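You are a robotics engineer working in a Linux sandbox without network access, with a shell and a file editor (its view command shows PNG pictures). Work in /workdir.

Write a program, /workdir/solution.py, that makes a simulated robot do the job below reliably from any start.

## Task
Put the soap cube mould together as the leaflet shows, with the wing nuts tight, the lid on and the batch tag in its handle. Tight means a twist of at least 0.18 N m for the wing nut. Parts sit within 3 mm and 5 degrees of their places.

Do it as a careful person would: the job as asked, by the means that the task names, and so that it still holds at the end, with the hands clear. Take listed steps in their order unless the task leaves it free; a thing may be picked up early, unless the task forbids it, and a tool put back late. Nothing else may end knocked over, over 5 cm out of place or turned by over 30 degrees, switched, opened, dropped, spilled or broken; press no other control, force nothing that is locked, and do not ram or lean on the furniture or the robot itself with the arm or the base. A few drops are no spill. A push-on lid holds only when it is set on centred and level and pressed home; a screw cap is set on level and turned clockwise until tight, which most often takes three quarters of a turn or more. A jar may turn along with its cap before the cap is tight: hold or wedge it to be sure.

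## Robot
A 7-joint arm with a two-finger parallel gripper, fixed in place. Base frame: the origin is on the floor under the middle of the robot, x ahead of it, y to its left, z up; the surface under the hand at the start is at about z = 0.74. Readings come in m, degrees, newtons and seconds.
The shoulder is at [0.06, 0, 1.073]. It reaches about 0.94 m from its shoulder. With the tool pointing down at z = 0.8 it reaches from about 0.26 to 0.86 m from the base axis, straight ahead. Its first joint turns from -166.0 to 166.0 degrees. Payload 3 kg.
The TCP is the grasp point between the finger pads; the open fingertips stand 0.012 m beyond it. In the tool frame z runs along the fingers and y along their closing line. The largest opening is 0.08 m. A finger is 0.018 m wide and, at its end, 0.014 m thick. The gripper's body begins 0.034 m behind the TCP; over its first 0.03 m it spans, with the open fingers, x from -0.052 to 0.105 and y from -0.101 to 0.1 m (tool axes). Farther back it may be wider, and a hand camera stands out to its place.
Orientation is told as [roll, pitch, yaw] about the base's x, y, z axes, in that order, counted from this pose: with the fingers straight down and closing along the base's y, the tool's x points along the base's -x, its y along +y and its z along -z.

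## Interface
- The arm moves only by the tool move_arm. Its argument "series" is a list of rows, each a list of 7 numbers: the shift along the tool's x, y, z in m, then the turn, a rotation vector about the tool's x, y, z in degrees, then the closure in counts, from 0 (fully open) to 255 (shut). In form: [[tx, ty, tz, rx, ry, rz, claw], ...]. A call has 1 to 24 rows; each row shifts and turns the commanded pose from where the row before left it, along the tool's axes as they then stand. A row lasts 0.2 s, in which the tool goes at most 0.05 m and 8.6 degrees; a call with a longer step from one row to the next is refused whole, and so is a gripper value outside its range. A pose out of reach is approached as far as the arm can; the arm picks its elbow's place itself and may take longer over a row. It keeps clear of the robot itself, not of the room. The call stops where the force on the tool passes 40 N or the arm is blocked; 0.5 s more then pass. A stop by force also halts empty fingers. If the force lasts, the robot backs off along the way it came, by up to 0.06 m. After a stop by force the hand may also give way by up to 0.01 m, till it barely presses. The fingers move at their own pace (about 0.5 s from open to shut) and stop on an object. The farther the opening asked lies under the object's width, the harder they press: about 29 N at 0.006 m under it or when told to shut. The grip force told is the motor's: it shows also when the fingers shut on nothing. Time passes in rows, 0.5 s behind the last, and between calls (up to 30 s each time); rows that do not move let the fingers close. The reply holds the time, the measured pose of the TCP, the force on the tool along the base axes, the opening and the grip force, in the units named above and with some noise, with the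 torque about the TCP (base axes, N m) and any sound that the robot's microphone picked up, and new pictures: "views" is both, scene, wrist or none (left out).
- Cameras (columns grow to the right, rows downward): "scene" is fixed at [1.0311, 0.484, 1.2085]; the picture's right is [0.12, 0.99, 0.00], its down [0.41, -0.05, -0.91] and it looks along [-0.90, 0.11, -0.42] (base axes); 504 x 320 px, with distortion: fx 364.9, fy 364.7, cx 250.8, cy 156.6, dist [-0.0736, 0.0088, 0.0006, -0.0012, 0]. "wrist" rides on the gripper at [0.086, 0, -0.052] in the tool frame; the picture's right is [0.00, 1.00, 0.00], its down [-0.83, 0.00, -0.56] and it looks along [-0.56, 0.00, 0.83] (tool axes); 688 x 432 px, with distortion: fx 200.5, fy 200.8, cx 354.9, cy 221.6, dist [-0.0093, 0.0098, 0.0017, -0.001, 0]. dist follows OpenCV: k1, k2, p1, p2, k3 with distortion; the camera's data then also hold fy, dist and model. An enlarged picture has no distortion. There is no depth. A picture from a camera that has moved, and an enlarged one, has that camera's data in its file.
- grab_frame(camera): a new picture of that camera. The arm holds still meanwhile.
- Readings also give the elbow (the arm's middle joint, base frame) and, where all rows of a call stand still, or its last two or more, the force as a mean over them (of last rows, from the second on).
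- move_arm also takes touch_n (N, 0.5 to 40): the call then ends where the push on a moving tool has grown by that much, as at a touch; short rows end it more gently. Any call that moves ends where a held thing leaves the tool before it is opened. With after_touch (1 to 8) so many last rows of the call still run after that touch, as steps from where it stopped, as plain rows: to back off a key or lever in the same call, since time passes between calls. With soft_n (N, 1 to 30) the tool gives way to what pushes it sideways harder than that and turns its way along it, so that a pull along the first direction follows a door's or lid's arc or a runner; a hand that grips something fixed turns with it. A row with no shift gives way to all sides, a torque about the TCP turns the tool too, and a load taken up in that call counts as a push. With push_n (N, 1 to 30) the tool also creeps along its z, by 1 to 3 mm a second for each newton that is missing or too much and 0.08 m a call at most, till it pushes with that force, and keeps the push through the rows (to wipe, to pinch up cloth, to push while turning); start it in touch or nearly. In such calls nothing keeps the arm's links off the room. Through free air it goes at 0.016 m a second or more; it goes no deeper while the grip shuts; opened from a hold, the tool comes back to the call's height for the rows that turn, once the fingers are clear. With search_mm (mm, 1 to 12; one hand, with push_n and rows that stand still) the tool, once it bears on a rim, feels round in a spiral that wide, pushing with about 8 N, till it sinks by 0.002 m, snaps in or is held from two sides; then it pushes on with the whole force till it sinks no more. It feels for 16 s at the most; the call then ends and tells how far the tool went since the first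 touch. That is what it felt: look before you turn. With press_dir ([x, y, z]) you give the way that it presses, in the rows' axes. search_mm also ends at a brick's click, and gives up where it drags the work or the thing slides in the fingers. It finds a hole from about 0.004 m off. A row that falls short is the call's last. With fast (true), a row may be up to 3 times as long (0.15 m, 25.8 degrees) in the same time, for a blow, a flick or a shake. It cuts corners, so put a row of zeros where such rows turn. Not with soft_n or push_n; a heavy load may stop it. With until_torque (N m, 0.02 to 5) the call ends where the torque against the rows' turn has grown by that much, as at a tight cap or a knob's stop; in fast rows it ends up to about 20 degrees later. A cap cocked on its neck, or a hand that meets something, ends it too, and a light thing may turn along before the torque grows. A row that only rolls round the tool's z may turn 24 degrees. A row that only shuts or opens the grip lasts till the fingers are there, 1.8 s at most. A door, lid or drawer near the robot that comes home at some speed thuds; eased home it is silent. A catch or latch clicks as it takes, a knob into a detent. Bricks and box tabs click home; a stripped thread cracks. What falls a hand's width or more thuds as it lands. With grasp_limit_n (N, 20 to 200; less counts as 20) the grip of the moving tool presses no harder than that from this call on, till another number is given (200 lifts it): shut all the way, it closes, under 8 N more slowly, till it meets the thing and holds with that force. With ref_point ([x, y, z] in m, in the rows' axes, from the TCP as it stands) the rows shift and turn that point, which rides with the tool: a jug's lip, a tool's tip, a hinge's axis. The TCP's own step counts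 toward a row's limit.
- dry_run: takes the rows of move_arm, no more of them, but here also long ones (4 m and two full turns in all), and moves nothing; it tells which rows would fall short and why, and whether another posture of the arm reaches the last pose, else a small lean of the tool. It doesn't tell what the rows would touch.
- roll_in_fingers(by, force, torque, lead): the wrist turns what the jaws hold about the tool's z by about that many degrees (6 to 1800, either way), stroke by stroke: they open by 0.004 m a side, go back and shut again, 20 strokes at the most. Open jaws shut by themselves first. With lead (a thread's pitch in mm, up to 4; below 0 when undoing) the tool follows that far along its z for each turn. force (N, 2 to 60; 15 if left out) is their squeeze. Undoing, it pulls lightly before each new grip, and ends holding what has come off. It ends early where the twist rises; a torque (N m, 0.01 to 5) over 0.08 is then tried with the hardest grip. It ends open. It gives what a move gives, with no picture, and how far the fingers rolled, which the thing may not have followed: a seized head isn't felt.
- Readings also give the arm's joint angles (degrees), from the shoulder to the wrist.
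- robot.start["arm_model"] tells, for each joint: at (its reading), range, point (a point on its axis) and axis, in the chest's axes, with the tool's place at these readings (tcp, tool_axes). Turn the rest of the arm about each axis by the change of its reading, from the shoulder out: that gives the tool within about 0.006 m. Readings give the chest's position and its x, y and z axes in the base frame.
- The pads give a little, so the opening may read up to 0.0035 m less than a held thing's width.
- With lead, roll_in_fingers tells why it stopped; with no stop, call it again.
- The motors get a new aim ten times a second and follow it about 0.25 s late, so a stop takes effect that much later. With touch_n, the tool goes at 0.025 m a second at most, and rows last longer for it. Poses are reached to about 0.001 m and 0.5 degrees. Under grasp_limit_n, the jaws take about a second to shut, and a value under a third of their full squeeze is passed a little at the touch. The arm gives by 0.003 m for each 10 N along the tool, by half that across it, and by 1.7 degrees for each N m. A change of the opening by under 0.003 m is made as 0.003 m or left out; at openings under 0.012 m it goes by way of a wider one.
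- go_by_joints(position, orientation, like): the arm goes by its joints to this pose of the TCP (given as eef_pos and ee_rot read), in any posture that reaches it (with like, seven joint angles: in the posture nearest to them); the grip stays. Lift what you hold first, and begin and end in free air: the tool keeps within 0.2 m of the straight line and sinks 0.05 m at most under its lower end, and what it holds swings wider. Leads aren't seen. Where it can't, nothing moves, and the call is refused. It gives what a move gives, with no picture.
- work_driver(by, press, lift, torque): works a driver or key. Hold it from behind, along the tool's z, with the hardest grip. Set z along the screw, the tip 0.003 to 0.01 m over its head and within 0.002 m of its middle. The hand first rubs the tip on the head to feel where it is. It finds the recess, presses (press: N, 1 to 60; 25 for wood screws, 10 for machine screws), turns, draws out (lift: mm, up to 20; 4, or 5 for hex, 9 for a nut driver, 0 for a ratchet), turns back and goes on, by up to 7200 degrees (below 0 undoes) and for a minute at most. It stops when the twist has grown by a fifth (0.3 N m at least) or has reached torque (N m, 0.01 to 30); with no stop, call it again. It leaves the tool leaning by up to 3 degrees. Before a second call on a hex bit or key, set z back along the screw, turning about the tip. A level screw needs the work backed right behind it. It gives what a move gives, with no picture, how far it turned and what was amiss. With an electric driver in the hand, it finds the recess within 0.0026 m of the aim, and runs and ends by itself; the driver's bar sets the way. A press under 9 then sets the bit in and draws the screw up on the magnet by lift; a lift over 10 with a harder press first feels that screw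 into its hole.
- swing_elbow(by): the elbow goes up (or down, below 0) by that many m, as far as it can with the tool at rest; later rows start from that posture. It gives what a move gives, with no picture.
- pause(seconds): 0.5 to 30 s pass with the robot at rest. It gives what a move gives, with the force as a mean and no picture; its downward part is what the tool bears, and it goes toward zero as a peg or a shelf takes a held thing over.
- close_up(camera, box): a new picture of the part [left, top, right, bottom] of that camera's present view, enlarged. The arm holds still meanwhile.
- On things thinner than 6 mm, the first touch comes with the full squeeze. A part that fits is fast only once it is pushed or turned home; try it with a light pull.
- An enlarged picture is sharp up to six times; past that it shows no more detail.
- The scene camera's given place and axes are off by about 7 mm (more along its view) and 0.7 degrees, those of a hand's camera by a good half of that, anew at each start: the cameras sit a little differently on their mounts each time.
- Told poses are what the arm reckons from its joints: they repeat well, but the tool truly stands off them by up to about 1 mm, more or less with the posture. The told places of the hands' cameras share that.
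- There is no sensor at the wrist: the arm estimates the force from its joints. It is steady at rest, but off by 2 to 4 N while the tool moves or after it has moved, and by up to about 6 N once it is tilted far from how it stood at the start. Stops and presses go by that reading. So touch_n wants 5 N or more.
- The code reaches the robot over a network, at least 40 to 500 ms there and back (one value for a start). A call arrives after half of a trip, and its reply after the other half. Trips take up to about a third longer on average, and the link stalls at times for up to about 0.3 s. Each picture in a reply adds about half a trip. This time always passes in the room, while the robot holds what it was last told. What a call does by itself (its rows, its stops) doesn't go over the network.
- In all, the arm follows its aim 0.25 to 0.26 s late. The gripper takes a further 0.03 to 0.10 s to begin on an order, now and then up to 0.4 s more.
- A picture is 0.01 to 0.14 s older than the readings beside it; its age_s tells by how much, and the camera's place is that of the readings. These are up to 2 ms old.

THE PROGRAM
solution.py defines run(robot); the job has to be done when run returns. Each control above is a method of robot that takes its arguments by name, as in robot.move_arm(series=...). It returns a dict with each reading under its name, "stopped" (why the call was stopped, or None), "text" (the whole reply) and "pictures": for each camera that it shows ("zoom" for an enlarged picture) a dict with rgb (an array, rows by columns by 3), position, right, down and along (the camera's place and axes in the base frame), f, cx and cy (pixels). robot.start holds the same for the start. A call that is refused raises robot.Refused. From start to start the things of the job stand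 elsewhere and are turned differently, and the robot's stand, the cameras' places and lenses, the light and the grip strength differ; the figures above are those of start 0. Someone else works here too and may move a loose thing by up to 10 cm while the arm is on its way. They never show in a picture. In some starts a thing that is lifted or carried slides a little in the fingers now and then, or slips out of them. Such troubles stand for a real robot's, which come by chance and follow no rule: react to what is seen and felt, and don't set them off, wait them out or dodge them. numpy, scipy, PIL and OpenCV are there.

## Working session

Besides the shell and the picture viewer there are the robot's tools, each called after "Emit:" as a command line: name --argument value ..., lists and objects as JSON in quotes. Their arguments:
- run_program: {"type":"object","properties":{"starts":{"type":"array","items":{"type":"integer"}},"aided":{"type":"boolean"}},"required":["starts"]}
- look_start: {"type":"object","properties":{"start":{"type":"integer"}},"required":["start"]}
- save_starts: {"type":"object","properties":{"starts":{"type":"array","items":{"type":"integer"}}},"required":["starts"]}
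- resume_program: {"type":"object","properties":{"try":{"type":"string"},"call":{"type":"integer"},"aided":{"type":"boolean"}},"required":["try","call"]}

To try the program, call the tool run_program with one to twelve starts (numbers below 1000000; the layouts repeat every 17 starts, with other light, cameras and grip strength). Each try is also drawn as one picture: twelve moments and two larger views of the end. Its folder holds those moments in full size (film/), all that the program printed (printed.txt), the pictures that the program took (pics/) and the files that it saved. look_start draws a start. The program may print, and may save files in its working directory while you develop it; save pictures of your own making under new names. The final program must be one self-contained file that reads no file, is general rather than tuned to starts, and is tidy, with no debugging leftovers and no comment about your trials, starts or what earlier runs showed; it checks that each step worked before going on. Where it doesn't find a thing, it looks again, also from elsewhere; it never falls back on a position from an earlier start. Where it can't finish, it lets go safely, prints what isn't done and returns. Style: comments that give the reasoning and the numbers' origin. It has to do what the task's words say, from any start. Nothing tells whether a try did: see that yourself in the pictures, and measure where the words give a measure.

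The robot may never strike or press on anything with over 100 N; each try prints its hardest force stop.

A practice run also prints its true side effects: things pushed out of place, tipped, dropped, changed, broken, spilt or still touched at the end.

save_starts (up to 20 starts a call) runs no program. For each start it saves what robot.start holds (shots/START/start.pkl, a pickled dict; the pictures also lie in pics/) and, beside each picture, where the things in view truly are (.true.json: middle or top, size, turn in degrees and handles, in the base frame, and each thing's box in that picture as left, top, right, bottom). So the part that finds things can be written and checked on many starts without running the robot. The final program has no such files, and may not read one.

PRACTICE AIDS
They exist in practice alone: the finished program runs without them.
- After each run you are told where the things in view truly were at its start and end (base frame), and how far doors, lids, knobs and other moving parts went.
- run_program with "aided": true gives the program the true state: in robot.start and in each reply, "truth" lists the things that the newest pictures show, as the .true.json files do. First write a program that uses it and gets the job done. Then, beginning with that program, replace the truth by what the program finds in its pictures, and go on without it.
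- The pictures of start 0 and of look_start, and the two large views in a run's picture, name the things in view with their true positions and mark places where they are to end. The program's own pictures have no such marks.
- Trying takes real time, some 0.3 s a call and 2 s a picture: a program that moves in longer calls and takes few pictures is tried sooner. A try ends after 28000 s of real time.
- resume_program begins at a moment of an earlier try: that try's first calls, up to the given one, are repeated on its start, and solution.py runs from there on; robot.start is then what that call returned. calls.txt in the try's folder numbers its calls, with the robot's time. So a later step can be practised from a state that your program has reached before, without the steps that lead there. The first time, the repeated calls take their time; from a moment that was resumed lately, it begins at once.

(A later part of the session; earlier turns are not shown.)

Emit:
run_program --starts '[121,122,123,124,125,126,127,128,129,130,131,132]'

```text
start 121: the program ran to its end; ended at 1719 s after 958 calls; force stops 0; side effects: none; picture: runs/063_start121/film.png
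truly, at the start (base frame, m): cube mould base middle [0.185, 0.721, 0.793], turned -1.0 degrees; long mould wall middle [-0.098, 0.623, 0.774], turned -1.0 degrees; short mould wall middle [0.538, 0.647, 0.774], turned -91.0 degrees; long divider middle [0.482, 0.793, 0.771], turned -1.0 degrees; clamp bar middle [0.182, 0.586, 0.762], turned 89.0 degrees; long mould wall middle [-0.143, 0.581, 0.774], turned 1.0 degrees; short mould wall middle [0.583, 0.646, 0.774], turned 89.0 degrees; long divider middle [0.481, 0.751, 0.771], turned -1.0 degrees; clamp bar middle [0.18, 0.524, 0.762], turned 89.0 degrees; short divider middle [0.368, 0.651, 0.771], turned 89.0 degrees; short divider middle [0.409, 0.65, 0.771], turned 89.0 degrees; short divider middle [0.45, 0.649, 0.771], turned 89.0 degrees; short divider middle [0.491, 0.648, 0.771], turned 89.0 degrees; mould lid middle [-0.099, 0.748, 0.767], turned -1.0 degrees; batch tag middle [0.55, 0.531, 0.774], turned -1.0 degrees; wing nut middle [0.471, 0.488, 0.758], turned -170.0 degrees
truly, at the end (base frame, m): cube mould base middle [0.186, 0.72, 0.793], turned -2.0 degrees; long mould wall middle [0.189, 0.79, 0.794], turned -2.0 degrees; short mould wall middle [0.292, 0.716, 0.794], turned -92.0 degrees; long divider middle [0.185, 0.7, 0.791], turned -2.0 degrees; clamp bar middle [0.31, 0.716, 0.824], turned -2.0 degrees; long mould wall middle [0.183, 0.65, 0.794], turned 178.0 degrees; short mould wall middle [0.081, 0.725, 0.794], turned 88.0 degrees; long divider middle [0.187, 0.741, 0.791], turned -2.0 degrees; clamp bar middle [0.061, 0.725, 0.824], turned -2.0 degrees; short divider middle [0.125, 0.723, 0.791], turned -92.0 degrees; short divider middle [0.166, 0.721, 0.791], turned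 88.0 degrees; short divider middle [0.206, 0.72, 0.791], turned 88.0 degrees; short divider middle [0.247, 0.719, 0.791], turned 88.0 degrees; mould lid middle [0.186, 0.72, 0.832], turned -2.0 degrees; batch tag middle [0.187, 0.721, 0.861], turned -2.0 degrees; wing nut middle [0.313, 0.786, 0.838], turned -138.0 degrees
the fingers missed the short wall; looking again
real s 2300 cpu 293

start 122: the program ran to its end; ended at 2001 s after 1008 calls; force stops 0; side effects: none; picture: runs/063_start122/film.png
truly, at the start (base frame, m): cube mould base middle [0.116, 0.678, 0.793], turned -1.0 degrees; long mould wall middle [-0.166, 0.579, 0.774], turned -1.0 degrees; short mould wall middle [0.469, 0.605, 0.774], turned -91.0 degrees; long divider middle [0.413, 0.752, 0.771], turned -1.0 degrees; clamp bar middle [0.113, 0.543, 0.762], turned 89.0 degrees; long mould wall middle [-0.21, 0.469, 0.774], turned 171.0 degrees; short mould wall middle [0.515, 0.604, 0.774], turned 89.0 degrees; long divider middle [0.412, 0.71, 0.771], turned -1.0 degrees; clamp bar middle [0.112, 0.481, 0.762], turned 89.0 degrees; short divider middle [0.299, 0.609, 0.771], turned 89.0 degrees; short divider middle [0.34, 0.608, 0.771], turned 89.0 degrees; short divider middle [0.381, 0.607, 0.771], turned 89.0 degrees; short divider middle [0.422, 0.606, 0.771], turned 89.0 degrees; mould lid middle [-0.188, 0.718, 0.767], turned -179.0 degrees; batch tag middle [0.482, 0.49, 0.774], turned -1.0 degrees; wing nut middle [0.247, 0.5, 0.758], turned 89.0 degrees
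truly, at the end (base frame, m): cube mould base middle [0.116, 0.678, 0.793], turned -1.0 degrees; long mould wall middle [0.118, 0.748, 0.794], turned -1.0 degrees; short mould wall middle [0.222, 0.676, 0.794], turned -92.0 degrees; long divider middle [0.116, 0.658, 0.791], turned -1.0 degrees; clamp bar middle [0.24, 0.675, 0.824], turned -1.0 degrees; long mould wall middle [0.115, 0.608, 0.794], turned 179.0 degrees; short mould wall middle [0.01, 0.681, 0.794], turned 89.0 degrees; long divider middle [0.116, 0.699, 0.791], turned -1.0 degrees; clamp bar middle [-0.008, 0.68, 0.824], turned 179.0 degrees; short divider middle [0.055, 0.68, 0.791], turned -91.0 degrees; short divider middle [0.096, 0.678, 0.791], turned -91.0 degrees; short divider middle [0.136, 0.678, 0.791], turned 89.0 degrees; short divider middle [0.177, 0.678, 0.791], turned 89.0 degrees; mould lid middle [0.117, 0.678, 0.832], turned 179.0 degrees; batch tag middle [0.117, 0.678, 0.861], turned -1.0 degrees; wing nut middle [0.243, 0.745, 0.838], turned 162.0 degrees
the arm was stopped on its way: stopped in row 5: the held thing left the tool; the commanded pose is now the measured one; looking again
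real s 2611 cpu 330

start 123: the program ran to its end; ended at 1585 s after 911 calls; force stops 0; side effects: none; picture: runs/063_start123/film.png
truly, at the start (base frame, m): cube mould base middle [0.118, 0.616, 0.793], turned -1.0 degrees; long mould wall middle [-0.164, 0.516, 0.774], turned -1.0 degrees; short mould wall middle [0.472, 0.544, 0.774], turned -91.0 degrees; long divider middle [0.415, 0.69, 0.771], turned -1.0 degrees; clamp bar middle [0.116, 0.481, 0.762], turned 89.0 degrees; long mould wall middle [-0.26, 0.462, 0.774], turned 176.0 degrees; short mould wall middle [0.517, 0.543, 0.774], turned 89.0 degrees; long divider middle [0.414, 0.648, 0.771], turned -1.0 degrees; clamp bar middle [0.114, 0.419, 0.762], turned 89.0 degrees; short divider middle [0.302, 0.547, 0.771], turned 89.0 degrees; short divider middle [0.343, 0.546, 0.771], turned 89.0 degrees; short divider middle [0.384, 0.546, 0.771], turned 89.0 degrees; short divider middle [0.425, 0.545, 0.771], turned 89.0 degrees; mould lid middle [-0.259, 0.663, 0.767], turned 10.0 degrees; batch tag middle [0.485, 0.428, 0.774], turned -1.0 degrees; wing nut middle [0.235, 0.385, 0.758], turned -34.0 degrees
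truly, at the end (base frame, m): cube mould base middle [0.119, 0.616, 0.793], turned -1.0 degrees; long mould wall middle [0.12, 0.687, 0.794], turned -1.0 degrees; short mould wall middle [0.225, 0.615, 0.794], turned -91.0 degrees; long divider middle [0.118, 0.597, 0.791], turned -1.0 degrees; clamp bar middle [0.243, 0.614, 0.824], turned -1.0 degrees; long mould wall middle [0.117, 0.547, 0.794], turned 179.0 degrees; short mould wall middle [0.013, 0.619, 0.794], turned 89.0 degrees; long divider middle [0.119, 0.638, 0.791], turned -1.0 degrees; clamp bar middle [-0.006, 0.618, 0.824], turned 179.0 degrees; short divider middle [0.057, 0.619, 0.791], turned -91.0 degrees; short divider middle [0.098, 0.618, 0.791], turned -91.0 degrees; short divider middle [0.139, 0.617, 0.791], turned 89.0 degrees; short divider middle [0.18, 0.616, 0.791], turned 89.0 degrees; mould lid middle [0.12, 0.615, 0.832], turned -1.0 degrees; batch tag middle [0.119, 0.615, 0.861], turned -2.0 degrees; wing nut middle [-0.004, 0.689, 0.838], turned -175.0 degrees
the fingers missed the short wall; looking again
real s 2200 cpu 275

start 124: the program ran to its end; ended at 1970 s after 1063 calls; force stops 0; side effects: none; picture: runs/063_start124/film.png
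truly, at the start (base frame, m): cube mould base middle [0.143, 0.619, 0.793], turned 1.0 degrees; long mould wall middle [-0.189, 0.524, 0.774], turned 0.0 degrees; short mould wall middle [0.498, 0.56, 0.774], turned -89.0 degrees; long divider middle [0.436, 0.704, 0.771], turned 1.0 degrees; clamp bar middle [0.145, 0.484, 0.762], turned 91.0 degrees; long mould wall middle [-0.135, 0.454, 0.774], turned -179.0 degrees; short mould wall middle [0.544, 0.561, 0.774], turned 91.0 degrees; long divider middle [0.437, 0.662, 0.771], turned 1.0 degrees; clamp bar middle [0.146, 0.422, 0.762], turned 91.0 degrees; short divider middle [0.329, 0.557, 0.771], turned 91.0 degrees; short divider middle [0.37, 0.558, 0.771], turned 91.0 degrees; short divider middle [0.411, 0.559, 0.771], turned 91.0 degrees; short divider middle [0.452, 0.559, 0.771], turned 91.0 degrees; mould lid middle [-0.143, 0.634, 0.767], turned 1.0 degrees; batch tag middle [0.516, 0.445, 0.774], turned 1.0 degrees; wing nut middle [0.438, 0.376, 0.747], turned 168.0 degrees
truly, at the end (base frame, m): cube mould base middle [0.142, 0.618, 0.793], turned 1.0 degrees; long mould wall middle [0.141, 0.688, 0.794], turned 1.0 degrees; short mould wall middle [0.248, 0.621, 0.794], turned -89.0 degrees; long divider middle [0.143, 0.598, 0.791], turned 1.0 degrees; clamp bar middle [0.267, 0.619, 0.824], turned 1.0 degrees; long mould wall middle [0.144, 0.548, 0.794], turned -179.0 degrees; short mould wall middle [0.036, 0.617, 0.794], turned 91.0 degrees; long divider middle [0.142, 0.639, 0.791], turned 1.0 degrees; clamp bar middle [0.018, 0.615, 0.824], turned -179.0 degrees; short divider middle [0.082, 0.618, 0.791], turned -89.0 degrees; short divider middle [0.122, 0.618, 0.791], turned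 -89.0 degrees; short divider middle [0.163, 0.619, 0.791], turned 91.0 degrees; short divider middle [0.203, 0.62, 0.791], turned 91.0 degrees; mould lid middle [0.143, 0.616, 0.832], turned 1.0 degrees; batch tag middle [0.142, 0.617, 0.861], turned 1.0 degrees; wing nut middle [0.016, 0.686, 0.838], turned 172.0 degrees
the arm was stopped on its way: a row fell short; looking again
the fingers met something beside a wing nut; looking again
real s 2638 cpu 365

start 125: the program ran to its end; ended at 1601 s after 863 calls; force stops 0; side effects: none; picture: runs/063_start125/film.png
truly, at the start (base frame, m): cube mould base middle [0.165, 0.72, 0.793], turned 0.0 degrees; long mould wall middle [-0.212, 0.617, 0.774], turned 171.0 degrees; short mould wall middle [0.52, 0.655, 0.774], turned -90.0 degrees; long divider middle [0.46, 0.8, 0.771], turned 0.0 degrees; clamp bar middle [0.165, 0.585, 0.762], turned 90.0 degrees; long mould wall middle [-0.082, 0.55, 0.774], turned -5.0 degrees; short mould wall middle [0.565, 0.655, 0.774], turned 90.0 degrees; long divider middle [0.46, 0.758, 0.771], turned 0.0 degrees; clamp bar middle [0.165, 0.523, 0.762], turned 90.0 degrees; short divider middle [0.35, 0.655, 0.771], turned 90.0 degrees; short divider middle [0.391, 0.655, 0.771], turned 90.0 degrees; short divider middle [0.432, 0.655, 0.771], turned 90.0 degrees; short divider middle [0.473, 0.655, 0.771], turned 90.0 degrees; mould lid middle [-0.118, 0.748, 0.767], turned 176.0 degrees; batch tag middle [0.535, 0.54, 0.774], turned 0.0 degrees; wing nut middle [0.289, 0.57, 0.758], turned 23.0 degrees
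truly, at the end (base frame, m): cube mould base middle [0.165, 0.719, 0.793], turned 0.0 degrees; long mould wall middle [0.164, 0.648, 0.794], turned 180.0 degrees; short mould wall middle [0.27, 0.719, 0.794], turned -90.0 degrees; long divider middle [0.165, 0.698, 0.791], turned 0.0 degrees; clamp bar middle [0.289, 0.718, 0.824], turned 0.0 degrees; long mould wall middle [0.165, 0.788, 0.794], turned 0.0 degrees; short mould wall middle [0.059, 0.72, 0.794], turned 90.0 degrees; long divider middle [0.165, 0.739, 0.791], turned 0.0 degrees; clamp bar middle [0.041, 0.718, 0.824], turned 180.0 degrees; short divider middle [0.104, 0.719, 0.791], turned -90.0 degrees; short divider middle [0.145, 0.718, 0.791], turned -90.0 degrees; short divider middle [0.185, 0.719, 0.791], turned 90.0 degrees; short divider middle [0.226, 0.719, 0.791], turned 90.0 degrees; mould lid middle [0.166, 0.719, 0.832], turned 180.0 degrees; batch tag middle [0.165, 0.719, 0.861], turned 0.0 degrees; wing nut middle [0.04, 0.649, 0.838], turned 173.0 degrees
real s 2200 cpu 252

start 126: the program ran to its end; ended at 1943 s after 959 calls; force stops 0; side effects: none; picture: runs/063_start126/film.png
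truly, at the start (base frame, m): cube mould base middle [0.145, 0.729, 0.793], turned -2.0 degrees; long mould wall middle [-0.139, 0.635, 0.774], turned -2.0 degrees; short mould wall middle [0.497, 0.65, 0.774], turned -92.0 degrees; long divider middle [0.443, 0.797, 0.771], turned -2.0 degrees; clamp bar middle [0.14, 0.594, 0.762], turned 88.0 degrees; long mould wall middle [-0.141, 0.58, 0.774], turned 178.0 degrees; short mould wall middle [0.542, 0.648, 0.774], turned 88.0 degrees; long divider middle [0.441, 0.755, 0.771], turned -2.0 degrees; clamp bar middle [0.137, 0.532, 0.762], turned 88.0 degrees; short divider middle [0.327, 0.656, 0.771], turned 88.0 degrees; short divider middle [0.368, 0.655, 0.771], turned 88.0 degrees; short divider middle [0.409, 0.653, 0.771], turned 88.0 degrees; short divider middle [0.45, 0.652, 0.771], turned 88.0 degrees; mould lid middle [-0.18, 0.781, 0.767], turned -94.0 degrees; batch tag middle [0.507, 0.534, 0.774], turned -2.0 degrees; wing nut middle [0.288, 0.494, 0.758], turned 55.0 degrees
truly, at the end (base frame, m): cube mould base middle [0.144, 0.724, 0.793], turned -3.0 degrees; long mould wall middle [0.148, 0.795, 0.794], turned -3.0 degrees; short mould wall middle [0.25, 0.72, 0.794], turned -93.0 degrees; long divider middle [0.143, 0.705, 0.791], turned -3.0 degrees; clamp bar middle [0.268, 0.718, 0.824], turned -3.0 degrees; long mould wall middle [0.14, 0.655, 0.794], turned 177.0 degrees; short mould wall middle [0.038, 0.731, 0.794], turned 87.0 degrees; long divider middle [0.145, 0.746, 0.791], turned -3.0 degrees; clamp bar middle [0.02, 0.73, 0.824], turned 177.0 degrees; short divider middle [0.083, 0.728, 0.791], turned -93.0 degrees; short divider middle [0.123, 0.726, 0.791], turned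 -93.0 degrees; short divider middle [0.165, 0.725, 0.791], turned 87.0 degrees; short divider middle [0.205, 0.722, 0.791], turned 87.0 degrees; mould lid middle [0.143, 0.724, 0.832], turned 177.0 degrees; batch tag middle [0.143, 0.725, 0.861], turned -3.0 degrees; wing nut middle [0.265, 0.648, 0.838], turned -27.0 degrees
a wing nut is not where it was set down; looking again
real s 2517 cpu 316

start 127: the program ran to its end; ended at 1778 s after 963 calls; force stops 0; side effects: none; picture: runs/063_start127/film.png
truly, at the start (base frame, m): cube mould base middle [0.1, 0.706, 0.793], turned 0.0 degrees; long mould wall middle [-0.18, 0.6, 0.774], turned 0.0 degrees; short mould wall middle [0.455, 0.642, 0.774], turned -90.0 degrees; long divider middle [0.394, 0.787, 0.771], turned 0.0 degrees; clamp bar middle [0.1, 0.571, 0.762], turned 90.0 degrees; long mould wall middle [-0.137, 0.505, 0.774], turned -179.0 degrees; short mould wall middle [0.5, 0.642, 0.774], turned 90.0 degrees; long divider middle [0.395, 0.745, 0.771], turned 0.0 degrees; clamp bar middle [0.1, 0.509, 0.762], turned 90.0 degrees; short divider middle [0.285, 0.642, 0.771], turned 90.0 degrees; short divider middle [0.326, 0.642, 0.771], turned 90.0 degrees; short divider middle [0.367, 0.642, 0.771], turned 90.0 degrees; short divider middle [0.408, 0.642, 0.771], turned 90.0 degrees; mould lid middle [-0.182, 0.752, 0.767], turned 90.0 degrees; batch tag middle [0.47, 0.527, 0.774], turned 0.0 degrees; wing nut middle [0.237, 0.586, 0.758], turned 98.0 degrees
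truly, at the end (base frame, m): cube mould base middle [0.101, 0.706, 0.793], turned 0.0 degrees; long mould wall middle [0.1, 0.776, 0.794], turned 0.0 degrees; short mould wall middle [0.207, 0.708, 0.794], turned -90.0 degrees; long divider middle [0.101, 0.686, 0.791], turned 0.0 degrees; clamp bar middle [0.225, 0.706, 0.824], turned 0.0 degrees; long mould wall middle [0.101, 0.636, 0.794], turned -180.0 degrees; short mould wall middle [-0.004, 0.707, 0.794], turned 90.0 degrees; long divider middle [0.101, 0.727, 0.791], turned 0.0 degrees; clamp bar middle [-0.023, 0.706, 0.824], turned 0.0 degrees; short divider middle [0.041, 0.707, 0.791], turned -90.0 degrees; short divider middle [0.081, 0.707, 0.791], turned -90.0 degrees; short divider middle [0.121, 0.707, 0.791], turned 90.0 degrees; short divider middle [0.161, 0.708, 0.791], turned 90.0 degrees; mould lid middle [0.101, 0.707, 0.832], turned 0.0 degrees; batch tag middle [0.1, 0.707, 0.861], turned 0.0 degrees; wing nut middle [-0.024, 0.775, 0.838], turned -171.0 degrees
the arm found no way to a pose; looking again
real s 2368 cpu 313

start 128: the program ran to its end; ended at 2552 s after 1213 calls; force stops 0; side effects: none; picture: runs/063_start128/film.png
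truly, at the start (base frame, m): cube mould base middle [0.411, 0.601, 0.793], turned -45.0 degrees; long mould wall middle [0.139, 0.724, 0.774], turned -45.0 degrees; short mould wall middle [0.617, 0.304, 0.774], turned -135.0 degrees; long divider middle [0.677, 0.449, 0.771], turned -45.0 degrees; clamp bar middle [0.316, 0.505, 0.762], turned 45.0 degrees; long mould wall middle [0.1, 0.685, 0.774], turned 135.0 degrees; short mould wall middle [0.649, 0.272, 0.774], turned 45.0 degrees; long divider middle [0.647, 0.419, 0.771], turned -45.0 degrees; clamp bar middle [0.272, 0.461, 0.762], turned 45.0 degrees; short divider middle [0.496, 0.424, 0.771], turned 45.0 degrees; short divider middle [0.525, 0.395, 0.771], turned 45.0 degrees; short divider middle [0.554, 0.366, 0.771], turned 45.0 degrees; short divider middle [0.583, 0.337, 0.771], turned 45.0 degrees; mould lid middle [0.237, 0.827, 0.767], turned -47.0 degrees; batch tag middle [0.546, 0.212, 0.774], turned -45.0 degrees; wing nut middle [0.165, 0.527, 0.758], turned -106.0 degrees
truly, at the end (base frame, m): cube mould base middle [0.41, 0.599, 0.793], turned -45.0 degrees; long mould wall middle [0.46, 0.649, 0.794], turned -45.0 degrees; short mould wall middle [0.485, 0.522, 0.794], turned -135.0 degrees; long divider middle [0.665, 0.095, 0.741], turned -44.0 degrees; clamp bar middle [0.315, 0.505, 0.762], turned 45.0 degrees; long mould wall middle [0.361, 0.549, 0.794], turned 135.0 degrees; short mould wall middle [0.335, 0.672, 0.794], turned 45.0 degrees; long divider middle [0.425, 0.611, 0.791], turned -45.0 degrees; clamp bar middle [0.272, 0.461, 0.762], turned 45.0 degrees; short divider middle [0.496, 0.424, 0.771], turned 45.0 degrees; short divider middle [0.525, 0.395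, 0.771], turned 45.0 degrees; short divider middle [0.554, 0.366, 0.771], turned 45.0 degrees; short divider middle [0.583, 0.337, 0.771], turned 45.0 degrees; mould lid middle [0.237, 0.827, 0.767], turned -47.0 degrees; batch tag middle [0.545, 0.211, 0.774], turned -45.0 degrees; wing nut middle [0.165, 0.527, 0.758], turned -106.0 degrees
the fingers met something beside the clamp bar; looking again
the long wall is not where it was; looking again
the mould was not found again; looking again
the fingers met something beside the long wall; looking again
the mould is not where it was; looking again
the long divider is not where it was moved to; looking again
no long divider was found; looking again
no long divider was found; looking again
no long divider was found; looking again
no long divider was found; looking again
no long divider was found; looking again
Stopped: no long divider was found. Not done: long divider, short divider, short divider, short divider, short divider, clamp bar, clamp bar, wing nut, wing nut, wing nut, wing nut, lid, batch tag.
real s 2928 cpu 784

start 129: the program ran to its end; ended at 1616 s after 931 calls; force stops 0; side effects: none; picture: runs/063_start129/film.png
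truly, at the start (base frame, m): cube mould base middle [0.155, 0.721, 0.793], turned 0.0 degrees; long mould wall middle [-0.125, 0.615, 0.774], turned 0.0 degrees; short mould wall middle [0.51, 0.657, 0.774], turned -90.0 degrees; long divider middle [0.449, 0.802, 0.771], turned 0.0 degrees; clamp bar middle [0.155, 0.586, 0.762], turned 90.0 degrees; long mould wall middle [-0.161, 0.526, 0.774], turned 24.0 degrees; short mould wall middle [0.555, 0.658, 0.774], turned 90.0 degrees; long divider middle [0.449, 0.76, 0.771], turned 0.0 degrees; clamp bar middle [0.155, 0.524, 0.762], turned 90.0 degrees; short divider middle [0.34, 0.657, 0.771], turned 90.0 degrees; short divider middle [0.381, 0.657, 0.771], turned 90.0 degrees; short divider middle [0.422, 0.657, 0.771], turned 90.0 degrees; short divider middle [0.463, 0.657, 0.771], turned 90.0 degrees; mould lid middle [-0.187, 0.769, 0.767], turned 107.0 degrees; batch tag middle [0.525, 0.542, 0.774], turned 0.0 degrees; wing nut middle [0.421, 0.476, 0.747], turned -7.0 degrees
truly, at the end (base frame, m): cube mould base middle [0.155, 0.72, 0.793], turned 0.0 degrees; long mould wall middle [0.154, 0.791, 0.794], turned 0.0 degrees; short mould wall middle [0.26, 0.722, 0.794], turned -90.0 degrees; long divider middle [0.154, 0.701, 0.791], turned 0.0 degrees; clamp bar middle [0.28, 0.72, 0.824], turned 0.0 degrees; long mould wall middle [0.154, 0.65, 0.794], turned -180.0 degrees; short mould wall middle [0.049, 0.721, 0.794], turned 90.0 degrees; long divider middle [0.154, 0.742, 0.791], turned 0.0 degrees; clamp bar middle [0.03, 0.72, 0.824], turned 0.0 degrees; short divider middle [0.093, 0.722, 0.791], turned -90.0 degrees; short divider middle [0.133, 0.722, 0.791], turned 90.0 degrees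; short divider middle [0.175, 0.722, 0.791], turned 90.0 degrees; short divider middle [0.215, 0.722, 0.791], turned 90.0 degrees; mould lid middle [0.155, 0.721, 0.832], turned -180.0 degrees; batch tag middle [0.155, 0.721, 0.861], turned 0.0 degrees; wing nut middle [0.279, 0.651, 0.838], turned 161.0 degrees
a wing nut is not where it was; looking again
real s 2089 cpu 281

start 130: the program ran to its end; ended at 1801 s after 913 calls; force stops 1, the hardest at 40 N; side effects: none; picture: runs/063_start130/film.png
truly, at the start (base frame, m): cube mould base middle [0.2, 0.614, 0.793], turned 1.0 degrees; long mould wall middle [-0.079, 0.507, 0.774], turned 1.0 degrees; short mould wall middle [0.555, 0.553, 0.774], turned -89.0 degrees; long divider middle [0.494, 0.697, 0.771], turned 1.0 degrees; clamp bar middle [0.201, 0.479, 0.762], turned 91.0 degrees; long mould wall middle [-0.079, 0.452, 0.774], turned -179.0 degrees; short mould wall middle [0.601, 0.553, 0.774], turned 91.0 degrees; long divider middle [0.494, 0.655, 0.771], turned 1.0 degrees; clamp bar middle [0.202, 0.417, 0.762], turned 91.0 degrees; short divider middle [0.385, 0.551, 0.771], turned 91.0 degrees; short divider middle [0.426, 0.551, 0.771], turned 91.0 degrees; short divider middle [0.467, 0.552, 0.771], turned 91.0 degrees; short divider middle [0.508, 0.552, 0.771], turned 91.0 degrees; mould lid middle [-0.113, 0.677, 0.767], turned -92.0 degrees; batch tag middle [0.571, 0.438, 0.774], turned 1.0 degrees; wing nut middle [0.336, 0.441, 0.758], turned 91.0 degrees
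truly, at the end (base frame, m): cube mould base middle [0.2, 0.613, 0.793], turned 0.0 degrees; long mould wall middle [0.2, 0.683, 0.794], turned 0.0 degrees; short mould wall middle [0.306, 0.614, 0.794], turned -91.0 degrees; long divider middle [0.2, 0.593, 0.791], turned 0.0 degrees; clamp bar middle [0.324, 0.613, 0.824], turned 0.0 degrees; long mould wall middle [0.2, 0.543, 0.794], turned 180.0 degrees; short mould wall middle [0.095, 0.613, 0.794], turned 90.0 degrees; long divider middle [0.2, 0.634, 0.791], turned 0.0 degrees; clamp bar middle [0.077, 0.613, 0.824], turned 0.0 degrees; short divider middle [0.139, 0.613, 0.791], turned -90.0 degrees; short divider middle [0.179, 0.614, 0.791], turned 90.0 degrees; short divider middle [0.22, 0.614, 0.791], turned 90.0 degrees; short divider middle [0.26, 0.614, 0.791], turned 90.0 degrees; mould lid middle [0.2, 0.613, 0.832], turned -180.0 degrees; batch tag middle [0.2, 0.614, 0.861], turned 0.0 degrees; wing nut middle [0.325, 0.543, 0.838], turned 150.0 degrees
a wing nut is not where it was; looking again
real s 2408 cpu 277

start 131: the program ran to its end; ended at 1670 s after 1640 calls; force stops 5, the hardest at 40 N; side effects: none; picture: runs/063_start131/film.png
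truly, at the start (base frame, m): cube mould base middle [0.215, 0.62, 0.793], turned 0.0 degrees; long mould wall middle [-0.065, 0.515, 0.774], turned 0.0 degrees; short mould wall middle [0.57, 0.555, 0.774], turned -90.0 degrees; long divider middle [0.51, 0.7, 0.771], turned 0.0 degrees; clamp bar middle [0.215, 0.485, 0.762], turned 90.0 degrees; long mould wall middle [-0.151, 0.42, 0.774], turned 4.0 degrees; short mould wall middle [0.615, 0.555, 0.774], turned 90.0 degrees; long divider middle [0.51, 0.658, 0.771], turned 0.0 degrees; clamp bar middle [0.215, 0.423, 0.762], turned 90.0 degrees; short divider middle [0.4, 0.555, 0.771], turned 90.0 degrees; short divider middle [0.441, 0.555, 0.771], turned 90.0 degrees; short divider middle [0.482, 0.555, 0.771], turned 90.0 degrees; short divider middle [0.523, 0.555, 0.771], turned 90.0 degrees; mould lid middle [-0.097, 0.665, 0.767], turned -158.0 degrees; batch tag middle [0.585, 0.44, 0.774], turned 0.0 degrees; wing nut middle [0.355, 0.405, 0.758], turned -128.0 degrees
truly, at the end (base frame, m): cube mould base middle [0.214, 0.62, 0.793], turned 0.0 degrees; long mould wall middle [0.214, 0.69, 0.794], turned 0.0 degrees; short mould wall middle [0.32, 0.62, 0.794], turned -90.0 degrees; long divider middle [0.215, 0.6, 0.791], turned 0.0 degrees; clamp bar middle [0.216, 0.431, 0.772], turned 0.0 degrees; long mould wall middle [0.215, 0.549, 0.794], turned -180.0 degrees; short mould wall middle [0.108, 0.621, 0.794], turned 90.0 degrees; long divider middle [0.215, 0.64, 0.791], turned 0.0 degrees; clamp bar middle [0.215, 0.423, 0.762], turned 90.0 degrees; short divider middle [0.153, 0.62, 0.791], turned -90.0 degrees; short divider middle [0.194, 0.621, 0.821], turned 90.0 degrees; short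 divider middle [0.482, 0.555, 0.771], turned 90.0 degrees; short divider middle [0.523, 0.555, 0.771], turned 90.0 degrees; mould lid middle [-0.097, 0.665, 0.767], turned -158.0 degrees; batch tag middle [0.585, 0.44, 0.774], turned 0.0 degrees; wing nut middle [0.355, 0.405, 0.758], turned -128.0 degrees
the short divider would not go in; looking again
the short divider would not go in; looking again
the short divider would not go in; looking again
the short divider would not go in; looking again
the short divider would not go in; looking again
the short divider would not go in; looking again
the short divider would not go in; looking again
the short divider would not go in; looking again
Stopped: the short divider would not go in. Not done: short divider, short divider, short divider, clamp bar, clamp bar, wing nut, wing nut, wing nut, wing nut, lid, batch tag.
real s 3477 cpu 318

start 132: the program ran to its end; ended at 2051 s after 1001 calls; force stops 0; side effects: none; picture: runs/063_start132/film.png
truly, at the start (base frame, m): cube mould base middle [0.165, 0.72, 0.793], turned 0.0 degrees; long mould wall middle [-0.115, 0.615, 0.774], turned 0.0 degrees; short mould wall middle [0.52, 0.655, 0.774], turned -90.0 degrees; long divider middle [0.46, 0.8, 0.771], turned 0.0 degrees; clamp bar middle [0.165, 0.585, 0.762], turned 90.0 degrees; long mould wall middle [-0.19, 0.533, 0.774], turned 12.0 degrees; short mould wall middle [0.565, 0.655, 0.774], turned 90.0 degrees; long divider middle [0.46, 0.758, 0.771], turned 0.0 degrees; clamp bar middle [0.165, 0.523, 0.762], turned 90.0 degrees; short divider middle [0.35, 0.655, 0.771], turned 90.0 degrees; short divider middle [0.391, 0.655, 0.771], turned 90.0 degrees; short divider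 middle [0.432, 0.655, 0.771], turned 90.0 degrees; short divider middle [0.473, 0.655, 0.771], turned 90.0 degrees; mould lid middle [-0.134, 0.735, 0.767], turned -9.0 degrees; batch tag middle [0.535, 0.54, 0.774], turned 0.0 degrees; wing nut middle [0.297, 0.479, 0.751], turned -116.0 degrees
truly, at the end (base frame, m): cube mould base middle [0.164, 0.715, 0.793], turned -1.0 degrees; long mould wall middle [0.165, 0.785, 0.794], turned -1.0 degrees; short mould wall middle [0.269, 0.714, 0.794], turned -91.0 degrees; long divider middle [0.163, 0.695, 0.791], turned 0.0 degrees; clamp bar middle [0.289, 0.713, 0.824], turned -1.0 degrees; long mould wall middle [0.163, 0.645, 0.794], turned 179.0 degrees; short mould wall middle [0.058, 0.716, 0.794], turned 89.0 degrees; long divider middle [0.163, 0.736, 0.791], turned 0.0 degrees; clamp bar middle [0.04, 0.717, 0.824], turned -1.0 degrees; short divider middle [0.103, 0.716, 0.791], turned 89.0 degrees; short divider middle [0.143, 0.716, 0.791], turned 89.0 degrees; short divider middle [0.184, 0.715, 0.791], turned 89.0 degrees; short divider middle [0.224, 0.715, 0.791], turned 89.0 degrees; mould lid middle [0.165, 0.715, 0.832], turned -1.0 degrees; batch tag middle [0.165, 0.715, 0.861], turned 0.0 degrees; wing nut middle [0.288, 0.644, 0.838], turned -43.0 degrees
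the short divider is not where it was; looking again
the fingers missed the lid; looking again
real s 2633 cpu 307
```

```bash
cd /workdir; for s in 121 122 123 124 125 126 127 129 130 132; do echo -n "$s:$(grep -c 'tight True' runs/063_start$s/dbg.txt) "; done; echo; grep -n "=====\|PRINT\|measured\|stopped\|mould again\|survey\|base " runs/063_start128/dbg.txt | cut -c1-200 | head -60
```

```text
121:4 122:4 123:4 124:4 125:4 126:4 127:4 129:4 130:4 132:4 
1:[3|0] base [415.9 612.  769. ] 134.4 [412.34 591.37 777.61] 135.22 0.93
2:[21|12]   mount [ 4.8  -9.91 19.12 -0.44 -0.23  0.35] base [415.4  596.16 754.7 ] tilt 0.15 rms 5.19 26.27
5:[37|33] survey 5 views, missing ['wing nut']
6:[37|33] ===== make room -24 0 0 6.8
8:[44|34]    stopped: stopped in row 5: the force on the tool changed by as much as was aske [-1.2 -0.6  2.6] [ 0.09 -0.02  0.07] 46.9
9:[44|34] PRINT the fingers met something beside the clamp bar; looking again
10:[49|38]   mould again [-3.74 -9.27  1.78 -0.   -0.11  0.06] [np.float64(0.92), np.float64(0.92), np.float64(0.57), np.float64(0.55)]
21:[81|89]   measured clamp bar near [309.91 496.89 749.14] at [270.21 461.4  738.57] tilt 0.0 yaw -45.1 fallen False 0.62
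23:[91|133]   measured clamp bar near [410.   591.43 754.7 ] at [311.61 503.73 746.6 ] tilt 0.0 yaw 134.81 fallen False 0.56
24:[91|133] survey 6 views, missing ['wing nut']
25:[91|133] ===== long wall grasp 0 0 0 45.0 yaw 136 way 0.0  t 180.0
27:[95|135] PRINT the long wall is not where it was; looking again
28:[99|139]   mould again [-3.49 -1.77  2.    0.02 -0.12  0.15] [np.float64(0.94), np.float64(0.94), np.float64(0.57), np.float64(0.93)]
38:[128|230]   measured long wall near [133.78 716.28 761.41] at [135.72 721.   759.98] tilt 0.0 yaw -45.21 fallen False 0.56
40:[138|319]   measured long wall near [323.9  360.88 782.89] at [290.79 361.69 765.89] tilt 164.93 yaw -45.21 fallen True 0.37
42:[148|400]   measured long wall near [273.78 404.88 775.31] at [274.31 387.89 748.61] tilt 87.93 yaw -45.31 fallen True 0.44
44:[158|463]   measured long wall near [409.98 591.77 754.7 ] at [493.08 679.15 761.99] tilt 115.88 yaw -45.2 fallen True 0.55
45:[158|463] survey 5 views, missing ['wing nut']
46:[158|463] ===== long wall grasp 0 0 0 45.0 yaw 135 way 0.0  t 341.7
50:[176|469]   mould again [-3.71 -1.94  0.52  0.01 -0.01  0.08] [np.float64(0.39), np.float64(0.28), np.float64(0.26)]
51:[176|469] PRINT the mould was not found again; looking again
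52:[180|469]    stopped: stopped in row 8: the force on the tool changed by as much as was aske [-0.1 -2.3  1.5] [0.33 0.23 0.25] 19.9
53:[186|473]   mould again [-3.03 -2.09  1.9   0.03 -0.1   0.09] [np.float64(0.93), np.float64(0.93), np.float64(0.57), np.float64(0.49)]
63:[218|562]   measured long wall near [133.99 716.22 761.83] at [137.31 722.96 760.93] tilt 8.49 yaw -45.48 fallen True 0.57
65:[228|649]   measured long wall near [258.95 406.59 767.98] at [264.96 396.28 749.21] tilt 89.6 yaw -45.26 fallen True 0.45
67:[238|738]   measured long wall near [313.69 351.72 768.1 ] at [283.59 379.42 742.62] tilt 102.03 yaw -45.21 fallen True 0.53
69:[248|809]   measured long wall near [409.89 591.5  754.7 ] at [487.39 684.08 762.68] tilt 116.03 yaw -45.42 fallen True 0.55
70:[248|809] survey 6 views, missing ['wing nut']
71:[248|809] ===== long wall grasp 0 0 0 45.0 yaw 135 way 0.0 fallen t 553.6
72:[253|809]    stopped: stopped in row 3: the force on the tool changed by as much as was aske [-0.2  0.7  0.4] [-0.09  0.03 -0.02] 31.0
73:[253|809] PRINT the fingers met something beside the long wall; looking again
74:[258|813]   mould again [-3.24 -2.17  2.12  0.02 -0.11  0.19] [np.float64(0.94), np.float64(0.94), np.float64(0.56), np.float64(0.47)]
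84:[287|904]   measured long wall near [133.65 716.47 761.43] at [135.3  721.17 760.12] tilt 0.0 yaw -45.51 fallen False 0.58
86:[297|985]   measured long wall near [283.9  399.44 780.  ] at [253.02 409.92 749.89] tilt 92.73 yaw 134.76 fallen True 0.42
88:[307|1050]   measured long wall near [522.49 652.77 760.42] at [490.95 718.06 745.02] tilt 65.96 yaw 141.49 fallen True 0.49
90:[317|1121]   measured long wall near [410.19 591.76 754.7 ] at [494.04 678.73 761.36] tilt 64.05 yaw 134.69 fallen True 0.56
91:[317|1121] survey 5 views, missing ['wing nut']
92:[317|1121] ===== long wall grasp -18 0 0 45.0 yaw 134 way 0.0  t 725.8
97:[333|1125]    stopped: stopped in row 9: the force on the tool changed by as much as was aske [-0.3 -0.4 -0.7] [ 0.09  0.16 -0.01] 19.9
110:[349|1133] ===== long wall grasp 0 0 0 45.0 yaw 136 way 0.0  t 789.4
124:[376|1143] ===== short wall grasp 0 0 0 46.0 yaw 45 way 0.0  t 829.5
128:[394|1153]   mould again [ -3.83 -10.17   2.    -0.03  -0.03   0.09] [np.float64(0.65), np.float64(0.66), np.float64(0.35), np.float64(0.65), np.float64(0.3), np.float64(0.41), np.float64(0.27)]
140:[412|1161]    stopped: stopped in row 5: the force on the tool changed by as much as was aske [-2.4 -0.3 -1.2] [ 0.03 -0.22 -0.09] 11.7
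156:[427|1172] ===== short wall grasp 0 0 0 46.0 yaw 46 way 0.0  t 900.0
160:[445|1182]   mould again [-2.67 -9.13  1.78  0.06 -0.01 -0.12] [np.float64(0.61), np.float64(0.61), np.float64(0.32), np.float64(0.61), np.float64(0.27), np.float64(0.32), np.float64(0.27)]
172:[463|1190]    stopped: stopped in row 5: the force on the tool changed by as much as was aske [ 0.6  0.9 -0.5] [-0.19  0.18  0.  ] 11.7
176:[467|1192]    stopped: stopped in row 5: the force on the tool changed by as much as was aske [-1.  -2.2  1.3] [-0.08  0.03 -0.04] 11.7
180:[471|1194]    stopped: stopped in row 5: the force on the tool changed by as much as was aske [-0.8  1.1 -0.3] [-0.12 -0.06 -0.08] 11.7
193:[486|1202] ===== long divider grasp 0 0 0 42.0 yaw -44 way 0.0  t 980.2
197:[504|1211]   mould again [-3.71 -8.83  1.97  0.07  0.16  0.02] [np.float64(0.77), np.float64(0.77), np.float64(0.33), np.float64(0.3), np.float64(0.77), np.float64(0.46), np.float64(0.29)]
200:[510|1213]    stopped: stopped in row 5: the force on the tool changed by as much as was aske [-1.6 -1.   0. ] [0.13 0.02 0.1 ] 3.0
204:[514|1215]    stopped: stopped in row 5: the force on the tool changed by as much as was aske [-0.8  0.3 -0.4] [-0.03 -0.02 -0.08] 3.0
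220:[533|1225] ===== long divider grasp 0 0 0 42.0 yaw -44 way 0.0  t 1046.6
224:[551|1234]   mould again [-4.38 -8.61  1.94  0.01  0.33  0.1 ] [np.float64(0.75), np.float64(0.75), np.float64(0.32), np.float64(0.27), np.float64(0.75), np.float64(0.47), np.float64(0.32)]
226:[555|1235] PRINT the mould is not where it was; looking again
227:[560|1235]    stopped: stopped in row 8: the force on the tool changed by as much as was aske [-0.9 -0.6  0.7] [0.14 0.08 0.15] 3.0
228:[566|1242]   mould again [-0.1   0.2   2.07  0.03  0.28 -0.04] [np.float64(0.83), np.float64(0.83), np.float64(0.34), np.float64(0.83), np.float64(0.28), np.float64(0.5), np.float64(0.31)]
237:[598|1319]   measured long divider near [670.95 439.93 758.21] at [678.08 443.68 756.6 ] tilt 179.63 yaw -45.24 fallen True 0.6
240:[618|1392]   measured long divider near [411.56 588.87 754.7 ] at [491.53 748.14 773.22] tilt 40.38 yaw -30.8 fallen True 0.39
241:[618|1392] survey 6 views, missing ['wing nut']
```

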